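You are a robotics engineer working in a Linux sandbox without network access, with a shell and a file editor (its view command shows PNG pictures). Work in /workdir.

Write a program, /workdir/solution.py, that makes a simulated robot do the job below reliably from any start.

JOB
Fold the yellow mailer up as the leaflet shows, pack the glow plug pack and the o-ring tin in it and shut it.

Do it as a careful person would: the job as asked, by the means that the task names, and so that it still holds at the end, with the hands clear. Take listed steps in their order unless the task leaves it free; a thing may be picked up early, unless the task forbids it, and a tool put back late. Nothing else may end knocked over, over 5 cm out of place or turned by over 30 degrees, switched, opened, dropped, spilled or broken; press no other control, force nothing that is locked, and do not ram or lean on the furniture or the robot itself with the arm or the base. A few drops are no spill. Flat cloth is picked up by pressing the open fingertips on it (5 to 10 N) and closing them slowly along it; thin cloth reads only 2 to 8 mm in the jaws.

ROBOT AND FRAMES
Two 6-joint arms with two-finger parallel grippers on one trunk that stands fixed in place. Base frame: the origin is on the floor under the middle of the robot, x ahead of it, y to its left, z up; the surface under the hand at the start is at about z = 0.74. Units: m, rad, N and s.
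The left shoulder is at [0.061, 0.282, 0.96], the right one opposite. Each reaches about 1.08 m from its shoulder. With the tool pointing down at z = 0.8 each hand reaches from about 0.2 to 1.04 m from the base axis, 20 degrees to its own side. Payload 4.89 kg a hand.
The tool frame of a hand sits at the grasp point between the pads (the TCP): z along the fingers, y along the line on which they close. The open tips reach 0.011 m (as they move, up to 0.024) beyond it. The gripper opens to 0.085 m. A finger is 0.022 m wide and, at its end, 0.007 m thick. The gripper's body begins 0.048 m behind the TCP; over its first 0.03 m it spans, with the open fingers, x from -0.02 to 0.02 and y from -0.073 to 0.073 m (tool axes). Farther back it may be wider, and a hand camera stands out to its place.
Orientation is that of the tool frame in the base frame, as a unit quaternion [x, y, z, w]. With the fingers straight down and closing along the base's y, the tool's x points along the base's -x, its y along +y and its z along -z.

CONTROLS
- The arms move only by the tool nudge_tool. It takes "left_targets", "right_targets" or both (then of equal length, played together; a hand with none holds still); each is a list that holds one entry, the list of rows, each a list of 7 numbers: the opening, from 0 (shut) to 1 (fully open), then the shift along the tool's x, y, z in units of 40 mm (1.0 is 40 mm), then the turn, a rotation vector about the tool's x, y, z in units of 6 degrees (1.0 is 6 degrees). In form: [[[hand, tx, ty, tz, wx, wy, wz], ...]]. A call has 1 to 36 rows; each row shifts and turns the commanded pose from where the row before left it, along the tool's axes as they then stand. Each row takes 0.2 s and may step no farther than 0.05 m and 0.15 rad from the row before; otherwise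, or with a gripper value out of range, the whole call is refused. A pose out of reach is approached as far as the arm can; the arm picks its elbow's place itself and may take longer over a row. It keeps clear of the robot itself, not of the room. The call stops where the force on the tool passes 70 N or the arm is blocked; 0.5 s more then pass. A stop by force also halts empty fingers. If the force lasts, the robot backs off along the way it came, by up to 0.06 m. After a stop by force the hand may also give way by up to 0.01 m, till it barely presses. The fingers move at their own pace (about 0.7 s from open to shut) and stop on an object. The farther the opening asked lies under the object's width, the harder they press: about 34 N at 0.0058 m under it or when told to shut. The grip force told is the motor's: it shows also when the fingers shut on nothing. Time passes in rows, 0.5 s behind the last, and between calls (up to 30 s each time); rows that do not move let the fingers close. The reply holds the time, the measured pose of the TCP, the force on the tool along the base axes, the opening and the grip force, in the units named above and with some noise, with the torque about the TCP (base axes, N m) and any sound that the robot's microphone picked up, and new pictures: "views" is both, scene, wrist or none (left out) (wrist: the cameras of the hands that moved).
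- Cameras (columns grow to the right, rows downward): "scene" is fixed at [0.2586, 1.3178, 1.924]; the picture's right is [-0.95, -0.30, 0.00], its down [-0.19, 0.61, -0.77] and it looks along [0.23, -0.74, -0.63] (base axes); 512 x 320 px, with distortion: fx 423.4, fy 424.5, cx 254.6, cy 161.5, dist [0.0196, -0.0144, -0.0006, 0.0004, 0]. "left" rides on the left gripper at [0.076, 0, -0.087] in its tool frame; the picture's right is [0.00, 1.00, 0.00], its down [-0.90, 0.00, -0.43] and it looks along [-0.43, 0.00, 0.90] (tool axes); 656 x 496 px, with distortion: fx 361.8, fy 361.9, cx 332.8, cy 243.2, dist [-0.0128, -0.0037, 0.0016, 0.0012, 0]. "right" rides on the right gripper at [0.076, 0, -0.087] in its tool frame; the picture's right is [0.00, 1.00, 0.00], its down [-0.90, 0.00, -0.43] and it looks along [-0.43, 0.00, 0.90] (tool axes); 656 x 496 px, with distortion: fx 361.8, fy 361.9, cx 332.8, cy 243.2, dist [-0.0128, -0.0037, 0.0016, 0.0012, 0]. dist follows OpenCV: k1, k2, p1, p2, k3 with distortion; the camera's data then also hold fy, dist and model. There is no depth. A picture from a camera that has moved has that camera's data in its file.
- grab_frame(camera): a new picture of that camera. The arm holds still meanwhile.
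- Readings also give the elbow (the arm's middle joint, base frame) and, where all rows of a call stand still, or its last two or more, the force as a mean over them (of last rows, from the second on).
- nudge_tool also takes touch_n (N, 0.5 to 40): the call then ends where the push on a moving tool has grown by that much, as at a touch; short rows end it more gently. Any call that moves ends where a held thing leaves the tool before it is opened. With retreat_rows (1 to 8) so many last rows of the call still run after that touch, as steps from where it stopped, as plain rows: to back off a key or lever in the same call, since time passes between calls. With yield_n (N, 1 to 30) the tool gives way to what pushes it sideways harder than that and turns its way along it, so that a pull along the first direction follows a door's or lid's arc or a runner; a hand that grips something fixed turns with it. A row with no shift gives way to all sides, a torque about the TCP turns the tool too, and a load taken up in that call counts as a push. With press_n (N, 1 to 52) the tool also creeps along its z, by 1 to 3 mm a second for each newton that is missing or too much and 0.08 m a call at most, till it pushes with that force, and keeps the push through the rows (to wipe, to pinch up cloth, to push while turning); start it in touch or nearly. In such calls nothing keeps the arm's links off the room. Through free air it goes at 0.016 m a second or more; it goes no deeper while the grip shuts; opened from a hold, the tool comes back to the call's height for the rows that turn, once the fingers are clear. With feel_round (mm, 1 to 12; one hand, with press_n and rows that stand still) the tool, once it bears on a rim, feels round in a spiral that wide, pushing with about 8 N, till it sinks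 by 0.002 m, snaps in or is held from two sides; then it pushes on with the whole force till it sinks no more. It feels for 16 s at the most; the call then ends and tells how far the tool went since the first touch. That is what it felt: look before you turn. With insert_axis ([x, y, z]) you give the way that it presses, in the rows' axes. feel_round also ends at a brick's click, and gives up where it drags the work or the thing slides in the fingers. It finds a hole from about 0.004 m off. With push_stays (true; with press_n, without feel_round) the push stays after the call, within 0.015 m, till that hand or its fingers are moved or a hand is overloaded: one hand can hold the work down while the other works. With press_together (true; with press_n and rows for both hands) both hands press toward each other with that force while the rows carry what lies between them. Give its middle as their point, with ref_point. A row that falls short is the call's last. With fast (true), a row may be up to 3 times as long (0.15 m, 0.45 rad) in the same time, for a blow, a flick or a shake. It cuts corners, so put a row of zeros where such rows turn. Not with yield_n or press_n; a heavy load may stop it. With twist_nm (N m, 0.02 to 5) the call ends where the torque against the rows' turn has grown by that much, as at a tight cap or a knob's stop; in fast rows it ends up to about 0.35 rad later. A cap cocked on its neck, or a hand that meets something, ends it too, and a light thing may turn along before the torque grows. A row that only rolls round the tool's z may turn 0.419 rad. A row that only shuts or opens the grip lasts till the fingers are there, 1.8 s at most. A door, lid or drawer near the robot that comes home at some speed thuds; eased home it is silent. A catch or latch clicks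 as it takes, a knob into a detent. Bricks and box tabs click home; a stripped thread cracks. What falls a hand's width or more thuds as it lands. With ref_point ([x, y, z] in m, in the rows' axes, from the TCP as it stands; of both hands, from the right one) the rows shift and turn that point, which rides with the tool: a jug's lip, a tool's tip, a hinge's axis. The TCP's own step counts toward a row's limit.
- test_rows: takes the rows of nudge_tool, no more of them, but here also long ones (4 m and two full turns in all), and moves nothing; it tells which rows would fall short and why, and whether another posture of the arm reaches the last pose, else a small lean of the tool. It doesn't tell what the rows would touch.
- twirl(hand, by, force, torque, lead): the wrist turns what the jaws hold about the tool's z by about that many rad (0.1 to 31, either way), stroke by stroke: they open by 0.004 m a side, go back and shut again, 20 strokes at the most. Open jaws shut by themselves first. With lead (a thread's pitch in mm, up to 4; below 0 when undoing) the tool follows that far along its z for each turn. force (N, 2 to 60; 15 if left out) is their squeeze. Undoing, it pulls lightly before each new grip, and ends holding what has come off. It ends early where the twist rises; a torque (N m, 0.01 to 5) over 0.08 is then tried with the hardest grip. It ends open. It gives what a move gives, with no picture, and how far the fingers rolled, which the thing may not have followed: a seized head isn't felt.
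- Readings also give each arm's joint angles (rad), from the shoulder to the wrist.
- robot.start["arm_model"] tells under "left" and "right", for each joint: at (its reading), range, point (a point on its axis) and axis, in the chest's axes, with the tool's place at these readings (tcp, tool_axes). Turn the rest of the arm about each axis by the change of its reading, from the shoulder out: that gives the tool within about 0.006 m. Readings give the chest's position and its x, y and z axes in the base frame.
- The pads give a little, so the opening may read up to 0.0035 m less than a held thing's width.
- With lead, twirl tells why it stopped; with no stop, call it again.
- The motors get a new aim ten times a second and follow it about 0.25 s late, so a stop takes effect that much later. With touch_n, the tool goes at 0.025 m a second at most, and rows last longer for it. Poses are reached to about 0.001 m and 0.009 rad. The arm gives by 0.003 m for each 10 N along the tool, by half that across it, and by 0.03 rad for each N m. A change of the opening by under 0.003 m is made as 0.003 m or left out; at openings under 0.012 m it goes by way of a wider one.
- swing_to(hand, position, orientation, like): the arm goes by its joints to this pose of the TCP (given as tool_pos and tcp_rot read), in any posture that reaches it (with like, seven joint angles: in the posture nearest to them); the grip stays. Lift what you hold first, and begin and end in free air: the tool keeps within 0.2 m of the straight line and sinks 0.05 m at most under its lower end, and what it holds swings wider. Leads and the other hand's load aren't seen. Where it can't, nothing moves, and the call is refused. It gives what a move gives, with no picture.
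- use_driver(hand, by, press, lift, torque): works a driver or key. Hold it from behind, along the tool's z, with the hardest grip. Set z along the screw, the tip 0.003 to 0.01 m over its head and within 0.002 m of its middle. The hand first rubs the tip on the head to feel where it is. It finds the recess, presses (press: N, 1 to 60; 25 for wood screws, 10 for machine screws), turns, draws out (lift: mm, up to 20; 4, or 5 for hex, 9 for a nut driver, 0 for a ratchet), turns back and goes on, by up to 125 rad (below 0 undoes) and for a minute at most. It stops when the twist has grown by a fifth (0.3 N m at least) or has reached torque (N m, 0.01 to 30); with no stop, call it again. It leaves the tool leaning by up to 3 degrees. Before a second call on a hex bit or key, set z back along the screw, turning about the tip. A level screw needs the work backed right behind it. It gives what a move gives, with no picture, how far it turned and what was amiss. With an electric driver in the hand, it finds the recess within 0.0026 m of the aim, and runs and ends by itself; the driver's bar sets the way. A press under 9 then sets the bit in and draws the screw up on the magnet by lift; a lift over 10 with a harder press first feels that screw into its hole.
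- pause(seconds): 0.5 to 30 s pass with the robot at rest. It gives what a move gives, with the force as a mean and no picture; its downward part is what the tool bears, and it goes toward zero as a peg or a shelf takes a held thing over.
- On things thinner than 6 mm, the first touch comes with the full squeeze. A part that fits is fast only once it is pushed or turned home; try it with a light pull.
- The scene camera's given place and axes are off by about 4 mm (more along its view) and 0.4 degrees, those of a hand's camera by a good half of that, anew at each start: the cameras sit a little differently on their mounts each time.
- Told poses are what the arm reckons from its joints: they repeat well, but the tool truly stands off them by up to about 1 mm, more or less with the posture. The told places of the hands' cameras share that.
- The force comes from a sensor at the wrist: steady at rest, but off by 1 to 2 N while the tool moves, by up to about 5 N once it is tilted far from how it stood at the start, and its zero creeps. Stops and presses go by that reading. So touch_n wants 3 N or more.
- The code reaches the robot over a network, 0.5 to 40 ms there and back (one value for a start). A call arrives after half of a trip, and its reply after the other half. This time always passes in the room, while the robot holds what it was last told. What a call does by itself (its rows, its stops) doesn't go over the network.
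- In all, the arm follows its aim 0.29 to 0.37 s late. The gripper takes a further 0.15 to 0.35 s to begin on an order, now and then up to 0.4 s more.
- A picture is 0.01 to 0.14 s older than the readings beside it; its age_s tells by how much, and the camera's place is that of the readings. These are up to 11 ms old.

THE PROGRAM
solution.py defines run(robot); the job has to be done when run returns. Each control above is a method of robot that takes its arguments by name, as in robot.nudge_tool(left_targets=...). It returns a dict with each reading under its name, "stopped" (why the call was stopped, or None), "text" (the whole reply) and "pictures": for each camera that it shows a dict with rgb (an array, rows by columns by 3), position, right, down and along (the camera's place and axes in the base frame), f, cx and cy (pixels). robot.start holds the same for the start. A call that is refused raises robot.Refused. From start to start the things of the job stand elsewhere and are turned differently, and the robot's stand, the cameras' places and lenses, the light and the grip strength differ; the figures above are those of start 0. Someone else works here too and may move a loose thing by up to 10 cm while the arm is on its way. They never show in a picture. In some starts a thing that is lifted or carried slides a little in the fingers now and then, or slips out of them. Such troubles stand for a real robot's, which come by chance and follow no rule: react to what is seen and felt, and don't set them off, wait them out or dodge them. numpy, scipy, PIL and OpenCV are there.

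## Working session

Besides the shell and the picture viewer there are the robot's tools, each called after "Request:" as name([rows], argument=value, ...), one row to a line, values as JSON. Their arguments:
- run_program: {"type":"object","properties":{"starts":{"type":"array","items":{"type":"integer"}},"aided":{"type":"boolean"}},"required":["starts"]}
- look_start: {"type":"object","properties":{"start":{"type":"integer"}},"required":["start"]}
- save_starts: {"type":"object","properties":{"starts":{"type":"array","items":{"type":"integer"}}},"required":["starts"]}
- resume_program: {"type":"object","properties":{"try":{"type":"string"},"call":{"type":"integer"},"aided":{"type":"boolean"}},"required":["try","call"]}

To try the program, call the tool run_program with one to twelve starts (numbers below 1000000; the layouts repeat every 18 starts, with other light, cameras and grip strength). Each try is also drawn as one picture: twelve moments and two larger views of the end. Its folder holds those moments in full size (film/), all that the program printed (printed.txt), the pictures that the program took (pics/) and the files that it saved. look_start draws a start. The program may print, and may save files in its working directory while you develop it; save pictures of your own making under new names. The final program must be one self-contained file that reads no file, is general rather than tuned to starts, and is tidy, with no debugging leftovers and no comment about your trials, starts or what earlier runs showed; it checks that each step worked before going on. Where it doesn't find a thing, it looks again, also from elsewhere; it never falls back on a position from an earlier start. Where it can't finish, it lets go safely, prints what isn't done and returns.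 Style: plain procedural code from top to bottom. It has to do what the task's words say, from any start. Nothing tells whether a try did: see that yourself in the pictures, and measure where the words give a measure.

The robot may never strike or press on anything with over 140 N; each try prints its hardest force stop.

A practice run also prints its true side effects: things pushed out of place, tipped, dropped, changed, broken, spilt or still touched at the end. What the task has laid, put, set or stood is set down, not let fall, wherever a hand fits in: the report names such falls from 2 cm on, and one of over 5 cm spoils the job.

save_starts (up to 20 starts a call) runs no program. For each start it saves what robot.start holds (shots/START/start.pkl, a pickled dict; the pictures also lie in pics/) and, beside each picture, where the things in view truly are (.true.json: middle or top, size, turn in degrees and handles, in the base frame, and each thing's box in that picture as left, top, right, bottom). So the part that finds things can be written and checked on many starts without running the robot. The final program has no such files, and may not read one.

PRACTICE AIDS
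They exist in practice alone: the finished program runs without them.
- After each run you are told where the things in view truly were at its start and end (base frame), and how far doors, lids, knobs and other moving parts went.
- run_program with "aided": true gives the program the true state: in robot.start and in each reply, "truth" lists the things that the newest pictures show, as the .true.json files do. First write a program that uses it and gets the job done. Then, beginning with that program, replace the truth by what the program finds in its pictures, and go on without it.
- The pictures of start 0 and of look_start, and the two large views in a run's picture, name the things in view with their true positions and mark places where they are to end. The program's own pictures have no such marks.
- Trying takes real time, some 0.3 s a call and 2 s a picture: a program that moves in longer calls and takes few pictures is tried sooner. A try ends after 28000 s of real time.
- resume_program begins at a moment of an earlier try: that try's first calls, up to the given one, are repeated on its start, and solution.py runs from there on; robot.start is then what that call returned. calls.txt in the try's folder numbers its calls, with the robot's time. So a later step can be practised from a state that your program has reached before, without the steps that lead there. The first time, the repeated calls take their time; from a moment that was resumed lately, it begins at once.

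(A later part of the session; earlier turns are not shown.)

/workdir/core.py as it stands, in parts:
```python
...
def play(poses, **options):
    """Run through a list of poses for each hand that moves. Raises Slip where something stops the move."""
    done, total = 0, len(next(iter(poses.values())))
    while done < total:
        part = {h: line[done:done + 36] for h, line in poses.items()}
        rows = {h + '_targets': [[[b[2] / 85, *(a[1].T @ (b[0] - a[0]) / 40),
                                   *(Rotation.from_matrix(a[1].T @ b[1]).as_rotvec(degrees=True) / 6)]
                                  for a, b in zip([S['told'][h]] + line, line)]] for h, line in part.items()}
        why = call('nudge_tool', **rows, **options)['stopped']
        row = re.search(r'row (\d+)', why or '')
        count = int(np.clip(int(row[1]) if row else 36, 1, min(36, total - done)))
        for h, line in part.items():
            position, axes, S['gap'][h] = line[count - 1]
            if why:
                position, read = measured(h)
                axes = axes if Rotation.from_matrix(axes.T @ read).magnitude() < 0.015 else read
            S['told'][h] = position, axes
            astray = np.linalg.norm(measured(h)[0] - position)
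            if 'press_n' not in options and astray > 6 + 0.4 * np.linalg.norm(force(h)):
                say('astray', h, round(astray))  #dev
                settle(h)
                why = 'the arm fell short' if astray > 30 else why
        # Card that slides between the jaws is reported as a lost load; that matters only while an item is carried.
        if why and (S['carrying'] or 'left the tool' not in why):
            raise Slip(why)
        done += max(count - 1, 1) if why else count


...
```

Request:
run_program(starts=[112,113,114,115,116,117])

```text
start 112: the program ran to its end; ended at 650 s after 319 calls; force stops 0; side effects: none; picture: runs/053_start112/film.png
truly, at the start (base frame, m): yellow mailer middle [0.61, 0.107, 0.741], turned -71.0 degrees; glow plug pack middle [0.666, 0.419, 0.748], turned -97.0 degrees; yellow mailer inside top [0.614, 0.108, 0.743], turned -71.0 degrees; o-ring tin middle [0.603, -0.162, 0.748], turned 78.0 degrees; yellow mailer left inner wall middle [0.553, 0.275, 0.741], turned to -0.0 degrees (shut 90.0, open 0.0); yellow mailer right inner wall middle [0.668, -0.061, 0.741], turned to -0.0 degrees (shut 90.0, open 0.0); yellow mailer left lid wing middle [0.732, 0.247, 0.741], turned to 0.0 degrees (shut 90.0, open 0.0); yellow mailer left back ear middle [0.652, 0.23, 0.741], turned to 0.0 degrees (shut 90.0, open 0.0); yellow mailer left wall top middle [0.563, 0.245, 0.741], turned to -0.0 degrees (shut 90.0, open 0.0); yellow mailer right wall top middle [0.658, -0.031, 0.741], turned to -0.0 degrees (shut 90.0, open 0.0); yellow mailer left outer wall middle [0.574, 0.214, 0.741], turned to -0.0 degrees (shut 90.0, open 0.0); yellow mailer right outer wall middle [0.647, 0.0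, 0.741], turned to -0.0 degrees (shut 90.0, open 0.0); yellow mailer right front ear middle [0.568, -0.016, 0.741], turned to -0.0 degrees (shut 90.0, open 0.0); leaflet middle [0.946, -0.125, 0.873], turned -105.0 degrees; yellow mailer right back ear middle [0.719, 0.036, 0.741], turned to 0.0 degrees (shut 90.0, open 0.0); yellow mailer lid middle [0.762, 0.159, 0.741], turned to -0.0 degrees (shut 90.0, open 0.0)
truly, at the end (base frame, m): yellow mailer right wall top middle [0.57, -0.073, 0.8], turned to 94.8 degrees (shut 90.0, open 0.0); yellow mailer left wall top middle [0.565, 0.088, 0.8], turned to 92.7 degrees (shut 90.0, open 0.0); yellow mailer right lid wing middle [0.571, -0.065, 0.778], turned to 88.9 degrees (shut 90.0, open 0.0); yellow mailer right outer wall middle [0.57, -0.076, 0.771], turned to 89.6 degrees (shut 90.0, open 0.0); yellow mailer left lid wing middle [0.566, 0.08, 0.778], turned to 88.9 degrees (shut 90.0, open 0.0); yellow mailer left outer wall middle [0.565, 0.091, 0.771], turned to 89.5 degrees (shut 90.0, open 0.0); yellow mailer right inner wall middle [0.57, -0.069, 0.771], turned to 84.5 degrees (shut 90.0, open 0.0); yellow mailer left inner wall middle [0.565, 0.084, 0.772], turned to 86.6 degrees (shut 90.0, open 0.0); yellow mailer lid middle [0.568, 0.008, 0.799], turned to 90.4 degrees (shut 90.0, open 0.0); yellow mailer tuck flap middle [0.519, 0.006, 0.772], turned to 89.2 degrees (shut 90.0, open 0.0); yellow mailer front wall middle [0.516, 0.006, 0.771], turned to 89.3 degrees (shut 90.0, open 0.0); yellow mailer back wall middle [0.619, 0.009, 0.771], turned to 91.0 degrees (shut 90.0, open 0.0)
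truly, parts that move: yellow mailer left inner wall turns from 90 (shut) to 0 (open) degrees: -0 at the start, -0 to 110.4 on the way, 86.6 at the end; yellow mailer right inner wall turns from 90 (shut) to 0 (open) degrees: -0 at the start, -0 to 109 on the way, 84.5 at the end; yellow mailer left lid wing turns from 90 (shut) to 0 (open) degrees: 0 at the start, 0 to 148.4 on the way, 88.9 at the end; yellow mailer left back ear turns from 90 (shut) to 0 (open) degrees: 0 at the start, -3.3 to 147.5 on the way, 89.5 at the end; yellow mailer left wall top turns from 90 (shut) to 0 (open) degrees: -0 at the start, -0 to 94.7 on the way, 92.7 at the end; yellow mailer right wall top turns from 90 (shut) to 0 (open) degrees: -0 at the start, -0 to 98.9 on the way, 94.8 at the end; yellow mailer left outer wall turns from 90 (shut) to 0 (open) degrees: -0 at the start, -0 to 90.4 on the way, 89.5 at the end; yellow mailer right outer wall turns from 90 (shut) to 0 (open) degrees: -0 at the start, -0 to 90.4 on the way, 89.6 at the end
The mailer is folded, packed and shut.

start 113: the program ran to its end; ended at 661 s after 327 calls; force stops 0; side effects: none; picture: runs/053_start113/film.png
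truly, at the start (base frame, m): yellow mailer middle [0.752, -0.023, 0.741], turned -56.0 degrees; glow plug pack middle [0.845, 0.436, 0.748], turned 34.0 degrees; yellow mailer inside top [0.756, -0.021, 0.743], turned -56.0 degrees; o-ring tin middle [0.734, -0.261, 0.748], turned 47.0 degrees; yellow mailer right front ear middle [0.745, -0.153, 0.741], turned to -0.0 degrees (shut 90.0, open 0.0); yellow mailer front wall middle [0.686, -0.069, 0.741], turned to 0.0 degrees (shut 90.0, open 0.0); yellow mailer left inner wall middle [0.652, 0.123, 0.741], turned to -0.0 degrees (shut 90.0, open 0.0); yellow mailer right outer wall middle [0.816, -0.116, 0.741], turned to -0.0 degrees (shut 90.0, open 0.0); yellow mailer right wall top middle [0.835, -0.143, 0.741], turned to -0.0 degrees (shut 90.0, open 0.0); yellow mailer right inner wall middle [0.853, -0.17, 0.741], turned to -0.0 degrees (shut 90.0, open 0.0); yellow mailer left wall top middle [0.67, 0.097, 0.741], turned to -0.0 degrees (shut 90.0, open 0.0); yellow mailer left back ear middle [0.76, 0.106, 0.741], turned to 0.0 degrees (shut 90.0, open 0.0); yellow mailer left lid wing middle [0.832, 0.145, 0.741], turned to 0.0 degrees (shut 90.0, open 0.0); yellow mailer left front ear middle [0.629, 0.016, 0.741], turned to -0.0 degrees (shut 90.0, open 0.0); yellow mailer left outer wall middle [0.688, 0.07, 0.741], turned to -0.0 degrees (shut 90.0, open 0.0); yellow mailer right back ear middle [0.876, -0.063, 0.741], turned to 0.0 degrees (shut 90.0, open 0.0)
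truly, at the end (base frame, m): yellow mailer left wall top middle [0.659, 0.083, 0.801], turned to 90.0 degrees (shut 90.0, open 0.0); yellow mailer right wall top middle [0.668, -0.077, 0.8], turned to 93.8 degrees (shut 90.0, open 0.0); yellow mailer left outer wall middle [0.659, 0.086, 0.771], turned to 89.5 degrees (shut 90.0, open 0.0); yellow mailer left lid wing middle [0.661, 0.075, 0.777], turned to 88.9 degrees (shut 90.0, open 0.0); yellow mailer right outer wall middle [0.668, -0.081, 0.771], turned to 89.5 degrees (shut 90.0, open 0.0); yellow mailer right lid wing middle [0.669, -0.069, 0.777], turned to 88.9 degrees (shut 90.0, open 0.0); yellow mailer left inner wall middle [0.66, 0.079, 0.772], turned to 89.3 degrees (shut 90.0, open 0.0); yellow mailer right inner wall middle [0.668, -0.074, 0.771], turned to 85.5 degrees (shut 90.0, open 0.0); yellow mailer lid middle [0.664, 0.003, 0.799], turned to 90.6 degrees (shut 90.0, open 0.0); yellow mailer tuck flap middle [0.615, 0.0, 0.771], turned to 88.9 degrees (shut 90.0, open 0.0); yellow mailer front wall middle [0.612, 0.0, 0.771], turned to 89.2 degrees (shut 90.0, open 0.0); yellow mailer back wall middle [0.715, 0.006, 0.771], turned to 91.2 degrees (shut 90.0, open 0.0)
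truly, parts that move: yellow mailer right front ear turns from 90 (shut) to 0 (open) degrees: -0 at the start, -5.8 to 145.8 on the way, 89.4 at the end; yellow mailer front wall turns from 90 (shut) to 0 (open) degrees: 0 at the start, -2.5 to 137.6 on the way, 89.2 at the end; yellow mailer left inner wall turns from 90 (shut) to 0 (open) degrees: -0 at the start, -0 to 109.4 on the way, 89.3 at the end; yellow mailer right outer wall turns from 90 (shut) to 0 (open) degrees: -0 at the start, -0 to 90.4 on the way, 89.5 at the end; yellow mailer right wall top turns from 90 (shut) to 0 (open) degrees: -0 at the start, -0 to 99 on the way, 93.8 at the end; yellow mailer right inner wall turns from 90 (shut) to 0 (open) degrees: -0 at the start, -0 to 102.4 on the way, 85.5 at the end; yellow mailer left wall top turns from 90 (shut) to 0 (open) degrees: -0 at the start, -0 to 91.5 on the way, 90 at the end; yellow mailer left back ear turns from 90 (shut) to 0 (open) degrees: 0 at the start, -2.6 to 145.9 on the way, 89.5 at the end
The mailer is folded, packed and shut.

start 114: the program ran to its end; ended at 732 s after 361 calls; force stops 0; side effects: none; picture: runs/053_start114/film.png
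truly, at the start (base frame, m): yellow mailer middle [0.767, -0.021, 0.741], turned 172.0 degrees; glow plug pack middle [0.697, 0.412, 0.748], turned -169.0 degrees; yellow mailer inside top [0.766, -0.025, 0.743], turned 172.0 degrees; o-ring tin middle [0.779, -0.341, 0.748], turned 34.0 degrees; yellow mailer tuck flap middle [0.734, -0.254, 0.741], turned to -0.0 degrees (shut 90.0, open 0.0); yellow mailer right lid wing middle [0.652, -0.167, 0.741], turned to 0.0 degrees (shut 90.0, open 0.0); yellow mailer lid middle [0.745, -0.18, 0.741], turned to -0.0 degrees (shut 90.0, open 0.0); yellow mailer right front ear middle [0.676, 0.072, 0.741], turned to -0.0 degrees (shut 90.0, open 0.0); yellow mailer right back ear middle [0.654, -0.085, 0.741], turned to 0.0 degrees (shut 90.0, open 0.0); yellow mailer right inner wall middle [0.591, 0.004, 0.741], turned to -0.0 degrees (shut 90.0, open 0.0); yellow mailer back wall middle [0.756, -0.101, 0.741], turned to -0.0 degrees (shut 90.0, open 0.0); yellow mailer right wall top middle [0.622, -0.001, 0.741], turned to -0.0 degrees (shut 90.0, open 0.0); yellow mailer left lid wing middle [0.837, -0.193, 0.741], turned to 0.0 degrees (shut 90.0, open 0.0); yellow mailer right outer wall middle [0.655, -0.005, 0.741], turned to -0.0 degrees (shut 90.0, open 0.0); yellow mailer front wall middle [0.778, 0.059, 0.741], turned to 0.0 degrees (shut 90.0, open 0.0); yellow mailer left back ear middle [0.857, -0.113, 0.741], turned to 0.0 degrees (shut 90.0, open 0.0)
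truly, at the end (base frame, m): yellow mailer right wall top middle [0.609, -0.081, 0.8], turned to 93.4 degrees (shut 90.0, open 0.0); yellow mailer left wall top middle [0.611, 0.079, 0.8], turned to 92.4 degrees (shut 90.0, open 0.0); yellow mailer right lid wing middle [0.61, -0.074, 0.778], turned to 88.9 degrees (shut 90.0, open 0.0); yellow mailer right outer wall middle [0.609, -0.085, 0.771], turned to 89.5 degrees (shut 90.0, open 0.0); yellow mailer left lid wing middle [0.611, 0.071, 0.778], turned to 88.9 degrees (shut 90.0, open 0.0); yellow mailer left outer wall middle [0.611, 0.082, 0.771], turned to 89.5 degrees (shut 90.0, open 0.0); yellow mailer right inner wall middle [0.609, -0.078, 0.771], turned to 85.9 degrees (shut 90.0, open 0.0); yellow mailer left inner wall middle [0.611, 0.075, 0.772], turned to 86.9 degrees (shut 90.0, open 0.0); yellow mailer lid middle [0.61, -0.001, 0.799], turned to 90.3 degrees (shut 90.0, open 0.0); yellow mailer tuck flap middle [0.561, -0.001, 0.772], turned to 89.3 degrees (shut 90.0, open 0.0); yellow mailer front wall middle [0.558, -0.001, 0.771], turned to 89.4 degrees (shut 90.0, open 0.0); yellow mailer back wall middle [0.661, -0.002, 0.771], turned to 91.0 degrees (shut 90.0, open 0.0)
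truly, parts that move: yellow mailer tuck flap turns from 90 (shut) to 0 (open) degrees: -0 at the start, -0 to 113.5 on the way, 89.3 at the end; yellow mailer right lid wing turns from 90 (shut) to 0 (open) degrees: 0 at the start, 0 to 151.1 on the way, 88.9 at the end; yellow mailer lid turns from 90 (shut) to 0 (open) degrees: -0 at the start, -4.6 to 90.3 on the way, 90.3 at the end; yellow mailer right front ear turns from 90 (shut) to 0 (open) degrees: -0 at the start, -9.4 to 146.2 on the way, 89.4 at the end; yellow mailer right back ear turns from 90 (shut) to 0 (open) degrees: 0 at the start, -3.2 to 144.8 on the way, 89.5 at the end; yellow mailer right inner wall turns from 90 (shut) to 0 (open) degrees: -0 at the start, -0 to 101.7 on the way, 85.9 at the end; yellow mailer back wall turns from 90 (shut) to 0 (open) degrees: -0 at the start, -0 to 136.2 on the way, 91 at the end; yellow mailer right wall top turns from 90 (shut) to 0 (open) degrees: -0 at the start, -0 to 99.1 on the way, 93.4 at the end
The mailer is folded, packed and shut.

start 115: the program ran to its end; ended at 664 s after 336 calls; force stops 0; side effects: none; picture: runs/053_start115/film.png
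truly, at the start (base frame, m): yellow mailer middle [0.611, 0.102, 0.741], turned -101.0 degrees; glow plug pack middle [0.716, 0.431, 0.748], turned -72.0 degrees; yellow mailer inside top [0.615, 0.101, 0.743], turned -101.0 degrees; o-ring tin middle [0.728, -0.199, 0.748], turned 113.0 degrees; yellow mailer right inner wall middle [0.576, -0.073, 0.741], turned to -0.0 degrees (shut 90.0, open 0.0); yellow mailer right wall top middle [0.583, -0.041, 0.741], turned to -0.0 degrees (shut 90.0, open 0.0); yellow mailer right outer wall middle [0.589, -0.009, 0.741], turned to -0.0 degrees (shut 90.0, open 0.0); yellow mailer right front ear middle [0.513, 0.017, 0.741], turned to -0.0 degrees (shut 90.0, open 0.0); yellow mailer right back ear middle [0.669, -0.014, 0.741], turned to 0.0 degrees (shut 90.0, open 0.0); yellow mailer left inner wall middle [0.646, 0.276, 0.741], turned to -0.0 degrees (shut 90.0, open 0.0); yellow mailer right lid wing middle [0.75, -0.021, 0.741], turned to 0.0 degrees (shut 90.0, open 0.0); yellow mailer front wall middle [0.532, 0.118, 0.741], turned to 0.0 degrees (shut 90.0, open 0.0); yellow mailer back wall middle [0.691, 0.086, 0.741], turned to -0.0 degrees (shut 90.0, open 0.0); yellow mailer left wall top middle [0.64, 0.245, 0.741], turned to -0.0 degrees (shut 90.0, open 0.0); yellow mailer left outer wall middle [0.633, 0.213, 0.741], turned to -0.0 degrees (shut 90.0, open 0.0); yellow mailer left front ear middle [0.553, 0.218, 0.741], turned to -0.0 degrees (shut 90.0, open 0.0)
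truly, at the end (base frame, m): yellow mailer right wall top middle [0.565, -0.076, 0.8], turned to 93.6 degrees (shut 90.0, open 0.0); yellow mailer left wall top middle [0.557, 0.085, 0.8], turned to 93.4 degrees (shut 90.0, open 0.0); yellow mailer right lid wing middle [0.566, -0.068, 0.778], turned to 88.9 degrees (shut 90.0, open 0.0); yellow mailer right outer wall middle [0.566, -0.079, 0.771], turned to 89.5 degrees (shut 90.0, open 0.0); yellow mailer left outer wall middle [0.557, 0.088, 0.771], turned to 89.5 degrees (shut 90.0, open 0.0); yellow mailer left lid wing middle [0.559, 0.077, 0.778], turned to 88.9 degrees (shut 90.0, open 0.0); yellow mailer right inner wall middle [0.565, -0.072, 0.771], turned to 85.7 degrees (shut 90.0, open 0.0); yellow mailer left inner wall middle [0.558, 0.081, 0.771], turned to 85.9 degrees (shut 90.0, open 0.0); yellow mailer lid middle [0.562, 0.004, 0.799], turned to 90.7 degrees (shut 90.0, open 0.0); yellow mailer tuck flap middle [0.513, 0.002, 0.772], turned to 88.9 degrees (shut 90.0, open 0.0); yellow mailer front wall middle [0.51, 0.002, 0.771], turned to 89.3 degrees (shut 90.0, open 0.0); yellow mailer back wall middle [0.612, 0.007, 0.771], turned to 91.0 degrees (shut 90.0, open 0.0)
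truly, parts that move: yellow mailer right inner wall turns from 90 (shut) to 0 (open) degrees: -0 at the start, -0 to 109.7 on the way, 85.7 at the end; yellow mailer right wall top turns from 90 (shut) to 0 (open) degrees: -0 at the start, -0 to 99.1 on the way, 93.6 at the end; yellow mailer right outer wall turns from 90 (shut) to 0 (open) degrees: -0 at the start, -0 to 90.4 on the way, 89.5 at the end; yellow mailer right front ear turns from 90 (shut) to 0 (open) degrees: -0 at the start, -7 to 147.1 on the way, 89.4 at the end; yellow mailer right back ear turns from 90 (shut) to 0 (open) degrees: 0 at the start, -1.2 to 145.6 on the way, 89.5 at the end; yellow mailer left inner wall turns from 90 (shut) to 0 (open) degrees: -0 at the start, -0 to 108.8 on the way, 85.9 at the end; yellow mailer right lid wing turns from 90 (shut) to 0 (open) degrees: 0 at the start, 0 to 149 on the way, 88.9 at the end; yellow mailer front wall turns from 90 (shut) to 0 (open) degrees: 0 at the start, -2.5 to 138.2 on the way, 89.3 at the end
The mailer is folded, packed and shut.

start 116: the program ran to its end; ended at 676 s after 334 calls; force stops 0; side effects: none; picture: runs/053_start116/film.png
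truly, at the start (base frame, m): yellow mailer middle [0.603, -0.12, 0.741], turned -95.0 degrees; glow plug pack middle [0.822, 0.185, 0.748], turned -43.0 degrees; yellow mailer inside top [0.607, -0.12, 0.743], turned -95.0 degrees; o-ring tin middle [0.73, -0.316, 0.748], turned -41.0 degrees; yellow mailer left inner wall middle [0.62, 0.057, 0.741], turned to -0.0 degrees (shut 90.0, open 0.0); yellow mailer left wall top middle [0.617, 0.025, 0.741], turned to -0.0 degrees (shut 90.0, open 0.0); yellow mailer left outer wall middle [0.614, -0.007, 0.741], turned to -0.0 degrees (shut 90.0, open 0.0); yellow mailer left back ear middle [0.692, -0.025, 0.741], turned to 0.0 degrees (shut 90.0, open 0.0); yellow mailer left front ear middle [0.534, -0.01, 0.741], turned to -0.0 degrees (shut 90.0, open 0.0); yellow mailer left lid wing middle [0.772, -0.042, 0.741], turned to 0.0 degrees (shut 90.0, open 0.0); yellow mailer right front ear middle [0.515, -0.214, 0.741], turned to -0.0 degrees (shut 90.0, open 0.0); yellow mailer right wall top middle [0.59, -0.265, 0.741], turned to -0.0 degrees (shut 90.0, open 0.0); yellow mailer right outer wall middle [0.593, -0.232, 0.741], turned to -0.0 degrees (shut 90.0, open 0.0); yellow mailer right inner wall middle [0.587, -0.297, 0.741], turned to -0.0 degrees (shut 90.0, open 0.0); yellow mailer back wall middle [0.684, -0.127, 0.741], turned to -0.0 degrees (shut 90.0, open 0.0); yellow mailer front wall middle [0.523, -0.112, 0.741], turned to 0.0 degrees (shut 90.0, open 0.0)
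truly, at the end (base frame, m): yellow mailer right wall top middle [0.562, -0.08, 0.8], turned to 93.5 degrees (shut 90.0, open 0.0); yellow mailer left wall top middle [0.555, 0.08, 0.8], turned to 92.6 degrees (shut 90.0, open 0.0); yellow mailer right outer wall middle [0.562, -0.083, 0.771], turned to 89.5 degrees (shut 90.0, open 0.0); yellow mailer right lid wing middle [0.563, -0.072, 0.777], turned to 88.9 degrees (shut 90.0, open 0.0); yellow mailer left outer wall middle [0.555, 0.084, 0.771], turned to 89.5 degrees (shut 90.0, open 0.0); yellow mailer left lid wing middle [0.557, 0.073, 0.777], turned to 88.9 degrees (shut 90.0, open 0.0); yellow mailer right inner wall middle [0.562, -0.076, 0.771], turned to 85.7 degrees (shut 90.0, open 0.0); yellow mailer left inner wall middle [0.555, 0.077, 0.772], turned to 86.7 degrees (shut 90.0, open 0.0); yellow mailer lid middle [0.559, 0.0, 0.799], turned to 90.9 degrees (shut 90.0, open 0.0); yellow mailer front wall middle [0.507, -0.002, 0.771], turned to 89.2 degrees (shut 90.0, open 0.0); yellow mailer tuck flap middle [0.51, -0.002, 0.771], turned to 88.7 degrees (shut 90.0, open 0.0); yellow mailer back wall middle [0.609, 0.003, 0.771], turned to 91.2 degrees (shut 90.0, open 0.0)
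truly, parts that move: yellow mailer left inner wall turns from 90 (shut) to 0 (open) degrees: -0 at the start, -0 to 108.6 on the way, 86.7 at the end; yellow mailer left wall top turns from 90 (shut) to 0 (open) degrees: -0 at the start, -0 to 97 on the way, 92.6 at the end; yellow mailer left outer wall turns from 90 (shut) to 0 (open) degrees: -0 at the start, -0 to 90.4 on the way, 89.5 at the end; yellow mailer left back ear turns from 90 (shut) to 0 (open) degrees: 0 at the start, -2.9 to 146.9 on the way, 89.5 at the end; yellow mailer left front ear turns from 90 (shut) to 0 (open) degrees: -0 at the start, -14.6 to 146.5 on the way, 89.4 at the end; yellow mailer left lid wing turns from 90 (shut) to 0 (open) degrees: 0 at the start, 0 to 147.1 on the way, 88.9 at the end; yellow mailer right front ear turns from 90 (shut) to 0 (open) degrees: -0 at the start, -14.6 to 146.2 on the way, 89.4 at the end; yellow mailer right wall top turns from 90 (shut) to 0 (open) degrees: -0 at the start, -0 to 99 on the way, 93.5 at the end
The mailer is folded, packed and shut.

start 117: the program ran to its end; ended at 661 s after 330 calls; force stops 0; side effects: none; picture: runs/053_start117/film.png
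truly, at the start (base frame, m): yellow mailer middle [0.696, -0.153, 0.741], turned -13.0 degrees; glow plug pack middle [0.553, 0.292, 0.748], turned 155.0 degrees; yellow mailer inside top [0.697, -0.149, 0.743], turned -13.0 degrees; o-ring tin middle [0.779, -0.377, 0.748], turned 47.0 degrees; yellow mailer left front ear middle [0.579, -0.208, 0.741], turned to -0.0 degrees (shut 90.0, open 0.0); yellow mailer front wall middle [0.678, -0.232, 0.741], turned to 0.0 degrees (shut 90.0, open 0.0); yellow mailer left lid wing middle [0.641, 0.024, 0.741], turned to 0.0 degrees (shut 90.0, open 0.0); yellow mailer left outer wall middle [0.586, -0.128, 0.741], turned to -0.0 degrees (shut 90.0, open 0.0); yellow mailer right front ear middle [0.778, -0.253, 0.741], turned to -0.0 degrees (shut 90.0, open 0.0); yellow mailer tuck flap middle [0.748, 0.077, 0.741], turned to -0.0 degrees (shut 90.0, open 0.0); yellow mailer left wall top middle [0.554, -0.121, 0.741], turned to -0.0 degrees (shut 90.0, open 0.0); yellow mailer left inner wall middle [0.523, -0.114, 0.741], turned to -0.0 degrees (shut 90.0, open 0.0); yellow mailer lid middle [0.732, 0.004, 0.741], turned to -0.0 degrees (shut 90.0, open 0.0); yellow mailer left back ear middle [0.614, -0.053, 0.741], turned to 0.0 degrees (shut 90.0, open 0.0); yellow mailer right outer wall middle [0.806, -0.178, 0.741], turned to -0.0 degrees (shut 90.0, open 0.0); yellow mailer back wall middle [0.714, -0.074, 0.741], turned to -0.0 degrees (shut 90.0, open 0.0)
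truly, at the end (base frame, m): yellow mailer left wall top middle [0.553, 0.078, 0.8], turned to 93.1 degrees (shut 90.0, open 0.0); yellow mailer right wall top middle [0.567, -0.082, 0.8], turned to 93.8 degrees (shut 90.0, open 0.0); yellow mailer left lid wing middle [0.554, 0.07, 0.778], turned to 88.9 degrees (shut 90.0, open 0.0); yellow mailer left outer wall middle [0.553, 0.081, 0.771], turned to 89.5 degrees (shut 90.0, open 0.0); yellow mailer right lid wing middle [0.567, -0.074, 0.778], turned to 88.9 degrees (shut 90.0, open 0.0); yellow mailer right outer wall middle [0.567, -0.085, 0.771], turned to 89.5 degrees (shut 90.0, open 0.0); yellow mailer left inner wall middle [0.553, 0.074, 0.771], turned to 86.2 degrees (shut 90.0, open 0.0); yellow mailer right inner wall middle [0.567, -0.078, 0.771], turned to 85.5 degrees (shut 90.0, open 0.0); yellow mailer lid middle [0.56, -0.002, 0.8], turned to 90.0 degrees (shut 90.0, open 0.0); yellow mailer tuck flap middle [0.511, -0.007, 0.773], turned to 89.6 degrees (shut 90.0, open 0.0); yellow mailer front wall middle [0.508, -0.007, 0.771], turned to 89.3 degrees (shut 90.0, open 0.0); yellow mailer back wall middle [0.611, 0.002, 0.771], turned to 91.0 degrees (shut 90.0, open 0.0)
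truly, parts that move: yellow mailer left front ear turns from 90 (shut) to 0 (open) degrees: -0 at the start, -7.4 to 146.2 on the way, 89.4 at the end; yellow mailer front wall turns from 90 (shut) to 0 (open) degrees: 0 at the start, -2.5 to 138.4 on the way, 89.3 at the end; yellow mailer left lid wing turns from 90 (shut) to 0 (open) degrees: 0 at the start, 0 to 147.9 on the way, 88.9 at the end; yellow mailer left outer wall turns from 90 (shut) to 0 (open) degrees: -0 at the start, -0 to 90.4 on the way, 89.5 at the end; yellow mailer right front ear turns from 90 (shut) to 0 (open) degrees: -0 at the start, -7.4 to 145.5 on the way, 89.4 at the end; yellow mailer tuck flap turns from 90 (shut) to 0 (open) degrees: -0 at the start, -0 to 115.8 on the way, 89.6 at the end; yellow mailer left wall top turns from 90 (shut) to 0 (open) degrees: -0 at the start, -0 to 94.9 on the way, 93.1 at the end; yellow mailer left inner wall turns from 90 (shut) to 0 (open) degrees: -0 at the start, -0 to 108.3 on the way, 86.2 at the end
The mailer is folded, packed and shut.
```

View /workdir/runs/052_start121/film.png

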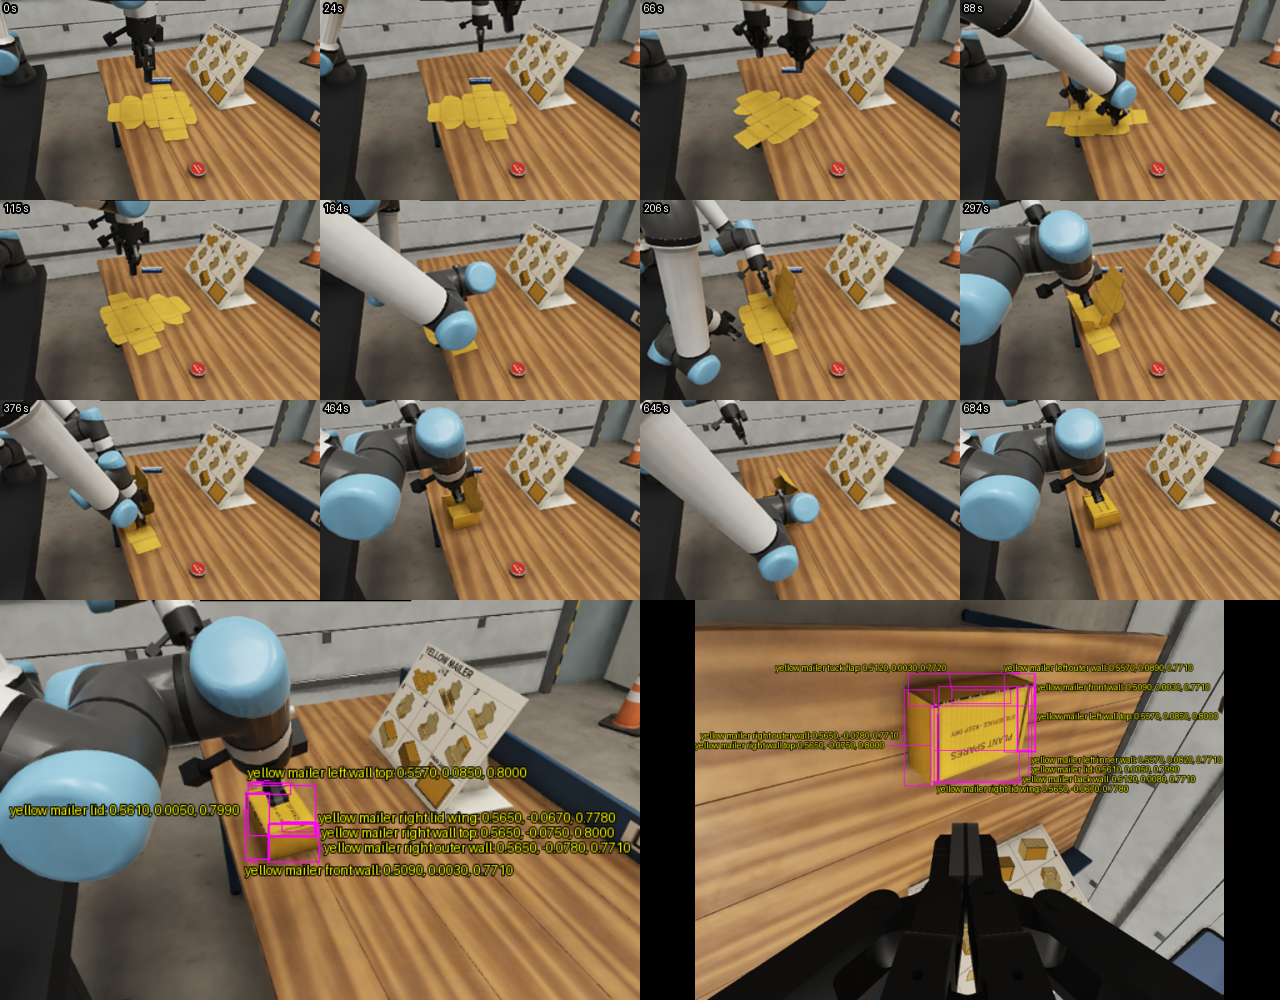

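```bash
cd /workdir && ls runs/053_start114/pics | head -8; ls runs/053_start114/pics | wc -l; python - <<'E'
import glob,json,os,re
import numpy as np
from PIL import Image, ImageDraw
tiles=[]
for r in sorted(glob.glob('runs/052_*')+glob.glob('runs/053_*')):
    L=[l.split() for l in open(r+'/calls.txt') if l[0].isdigit()]
    kinds=[l[-1] for l in L]
    seq=''
    i=0; singles=[]
    while i<len(kinds):
        if kinds[i]=='grab_frame':
            if i+1<len(kinds) and kinds[i+1]=='grab_frame': seq+='D'; i+=2; continue
            seq+='s'; singles.append(int(L[i][0]))
        elif kinds[i]=='pause': seq+='.'
        i+=1
    print(r[-8:],seq)
E
```

```text
000_left.json
000_left.png
000_right.json
000_right.png
000_scene.json
000_scene.png
002_left.json
002_left.png
150
start106 DDDDDDDssssDDDDDDD.D.D..D..D.D.DssDsssDs.D.D.D.D
start107 DDDDDDDssDDDDDDDDDD.D.D..D..D.D.DssDsssDs.D.D.D.D
start108 DDDDDDDssDDDDDDD.D.D..D..D.D.DssDsssDssDssDs.D.D.D.D
start109 DDDDDDDssssDDDDDDD.D.D..D..D.D.DssDsssDs.D.D.D.D
start110 DDDDDDDssssDDDDDDD.D.D..D..D.D.DssDsssDs.D.D.D.D
start111 DDDDDDDssDDDDDDD.D.D..D..D.D.DssDsssDs.D.D.D.D
start121 DDDDDDDssDDDDDDDDDD.D.D..D..D.D.DssDsssDs.D.D.D.D
start112 DDDDDDDssDDDDDDD.D.D..D..D.D.DssDsssDs.D.D.D.D
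start113 DDDDDDDssDDDDDDDD.D.D..D..D.D.DssDsssDs.D.D.D.D
start114 DDDDDDDDDDDDD.D.D..D..D.D.DssDssDssDssDssDsssDs.D.D.D.D
start115 DDDDDDDssDDDDDDD.D.D..D..D.D..DssssDsssDs.D.D.D.D
start116 DDDDDDDssssDDDDDDD.D.D..D..D.D.DssDsssDs.D.D.D.D
start117 DDDDDDDssDDDDDDDD.D.D..D..D.D.DssDsssDs.D.D.D.D
```

```bash
cd /workdir && python - <<'E'
import glob,json,os,re
import numpy as np
from PIL import Image, ImageDraw
def singles(r):
    fs=sorted(glob.glob(r+'/pics/*.png'))
    L=[l.split() for l in open(r+'/calls.txt') if l[0].isdigit()]
    k=[l[-1] for l in L]; out=[]
    for i in range(len(k)):
        if k[i]=='grab_frame' and k[i-1]!='grab_frame' and (i+1==len(k) or k[i+1]!='grab_frame'): out.append((int(L[i][0]),float(L[i][1])))
    return out,fs
def grabs(r):
    L=[l.split() for l in open(r+'/calls.txt') if l[0].isdigit()]
    n=[int(l[0]) for l in L if l[-1]=='grab_frame']
    fs=[f for f in sorted(glob.glob(r+'/pics/*.png')) if not os.path.basename(f).startswith('000')]
    assert len(n)==len(fs),(len(n),len(fs))
    return dict(zip(n,fs))
def sheet(items,name,cols,size):
    rows=-(-len(items)//cols); M=Image.new('RGB',(cols*size[0],rows*size[1]))
    for i,(f,t) in enumerate(items):
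        im=Image.open(f).resize(size); ImageDraw.Draw(im).text((4,4),t,fill=(0,255,0)); M.paste(im,(i%cols*size[0],i//cols*size[1]))
    M.save(name)
it=[]
for r in sorted(glob.glob('runs/052_*')+glob.glob('runs/053_*')):
    s,_=singles(r); it.append((grabs(r)[s[-1][0]],r[-8:]))
sheet(it,'tmp/inside13.png',5,(290,220))
it=[]
for r,n in (('runs/052_start108',8),('runs/053_start114',14)):
    s,_=singles(r); g=grabs(r); print(r,s[-n:])
    it+=[(g[c],f'{r[-3:]} call {c} {t:.0f}s') for c,t in s[-n:]]
sheet(it,'tmp/slips.png',6,(250,189))
E
sed -n '218,285p' runs/053_start114/calls.txt | tr '\n' ';' | sed 's/nudge_tool/n/g'
```

```text
runs/052_start108 [(234, 453.0), (238, 459.2), (240, 460.8), (255, 482.1), (258, 489.5), (265, 500.5), (267, 502.0), (281, 526.3)]
runs/053_start114 [(211, 435.0), (213, 436.5), (225, 453.2), (228, 460.6), (235, 471.3), (237, 472.8), (251, 492.5), (254, 499.9), (261, 510.9), (263, 512.4), (277, 539.4), (281, 545.7), (283, 547.3), (297, 572.9)]
218 444.8 s n;219 446.1 s n;220 447.8 s n;221 450.5 s n;222 450.5 s grab_frame;223 450.6 s grab_frame;224 453.2 s n;225 453.2 s grab_frame;226 455.7 s n;227 460.6 s n;228 460.6 s grab_frame;229 465.7 s n;230 467.8 s n;231 467.8 s grab_frame;232 467.8 s grab_frame;233 469.2 s n;234 471.3 s n;235 471.3 s grab_frame;236 472.8 s n;237 472.8 s grab_frame;238 474.5 s n;239 476.3 s n;240 478.4 s n;241 479.7 s n;242 481.4 s n;243 482.3 s n;244 484.2 s n;245 485.5 s n;246 487.1 s n;247 489.9 s n;248 489.9 s grab_frame;249 489.9 s grab_frame;250 492.5 s n;251 492.5 s grab_frame;252 495.0 s n;253 499.9 s n;254 499.9 s grab_frame;255 504.9 s n;256 507.0 s n;257 507.0 s grab_frame;258 507.0 s grab_frame;259 508.8 s n;260 510.9 s n;261 510.9 s grab_frame;262 512.4 s n;263 512.4 s grab_frame;264 514.0 s n;265 515.9 s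 n;266 518.0 s n;267 519.2 s n;268 521.9 s n;269 525.2 s n;270 528.9 s n;271 530.7 s n;272 534.0 s n;273 536.7 s n;274 536.7 s grab_frame;275 536.8 s grab_frame;276 539.4 s n;277 539.4 s grab_frame;278 541.9 s n;279 544.4 s n;280 545.7 s n;281 545.7 s grab_frame;282 547.3 s n;283 547.3 s grab_frame;284 548.9 s n;285 550.7 s n;
```

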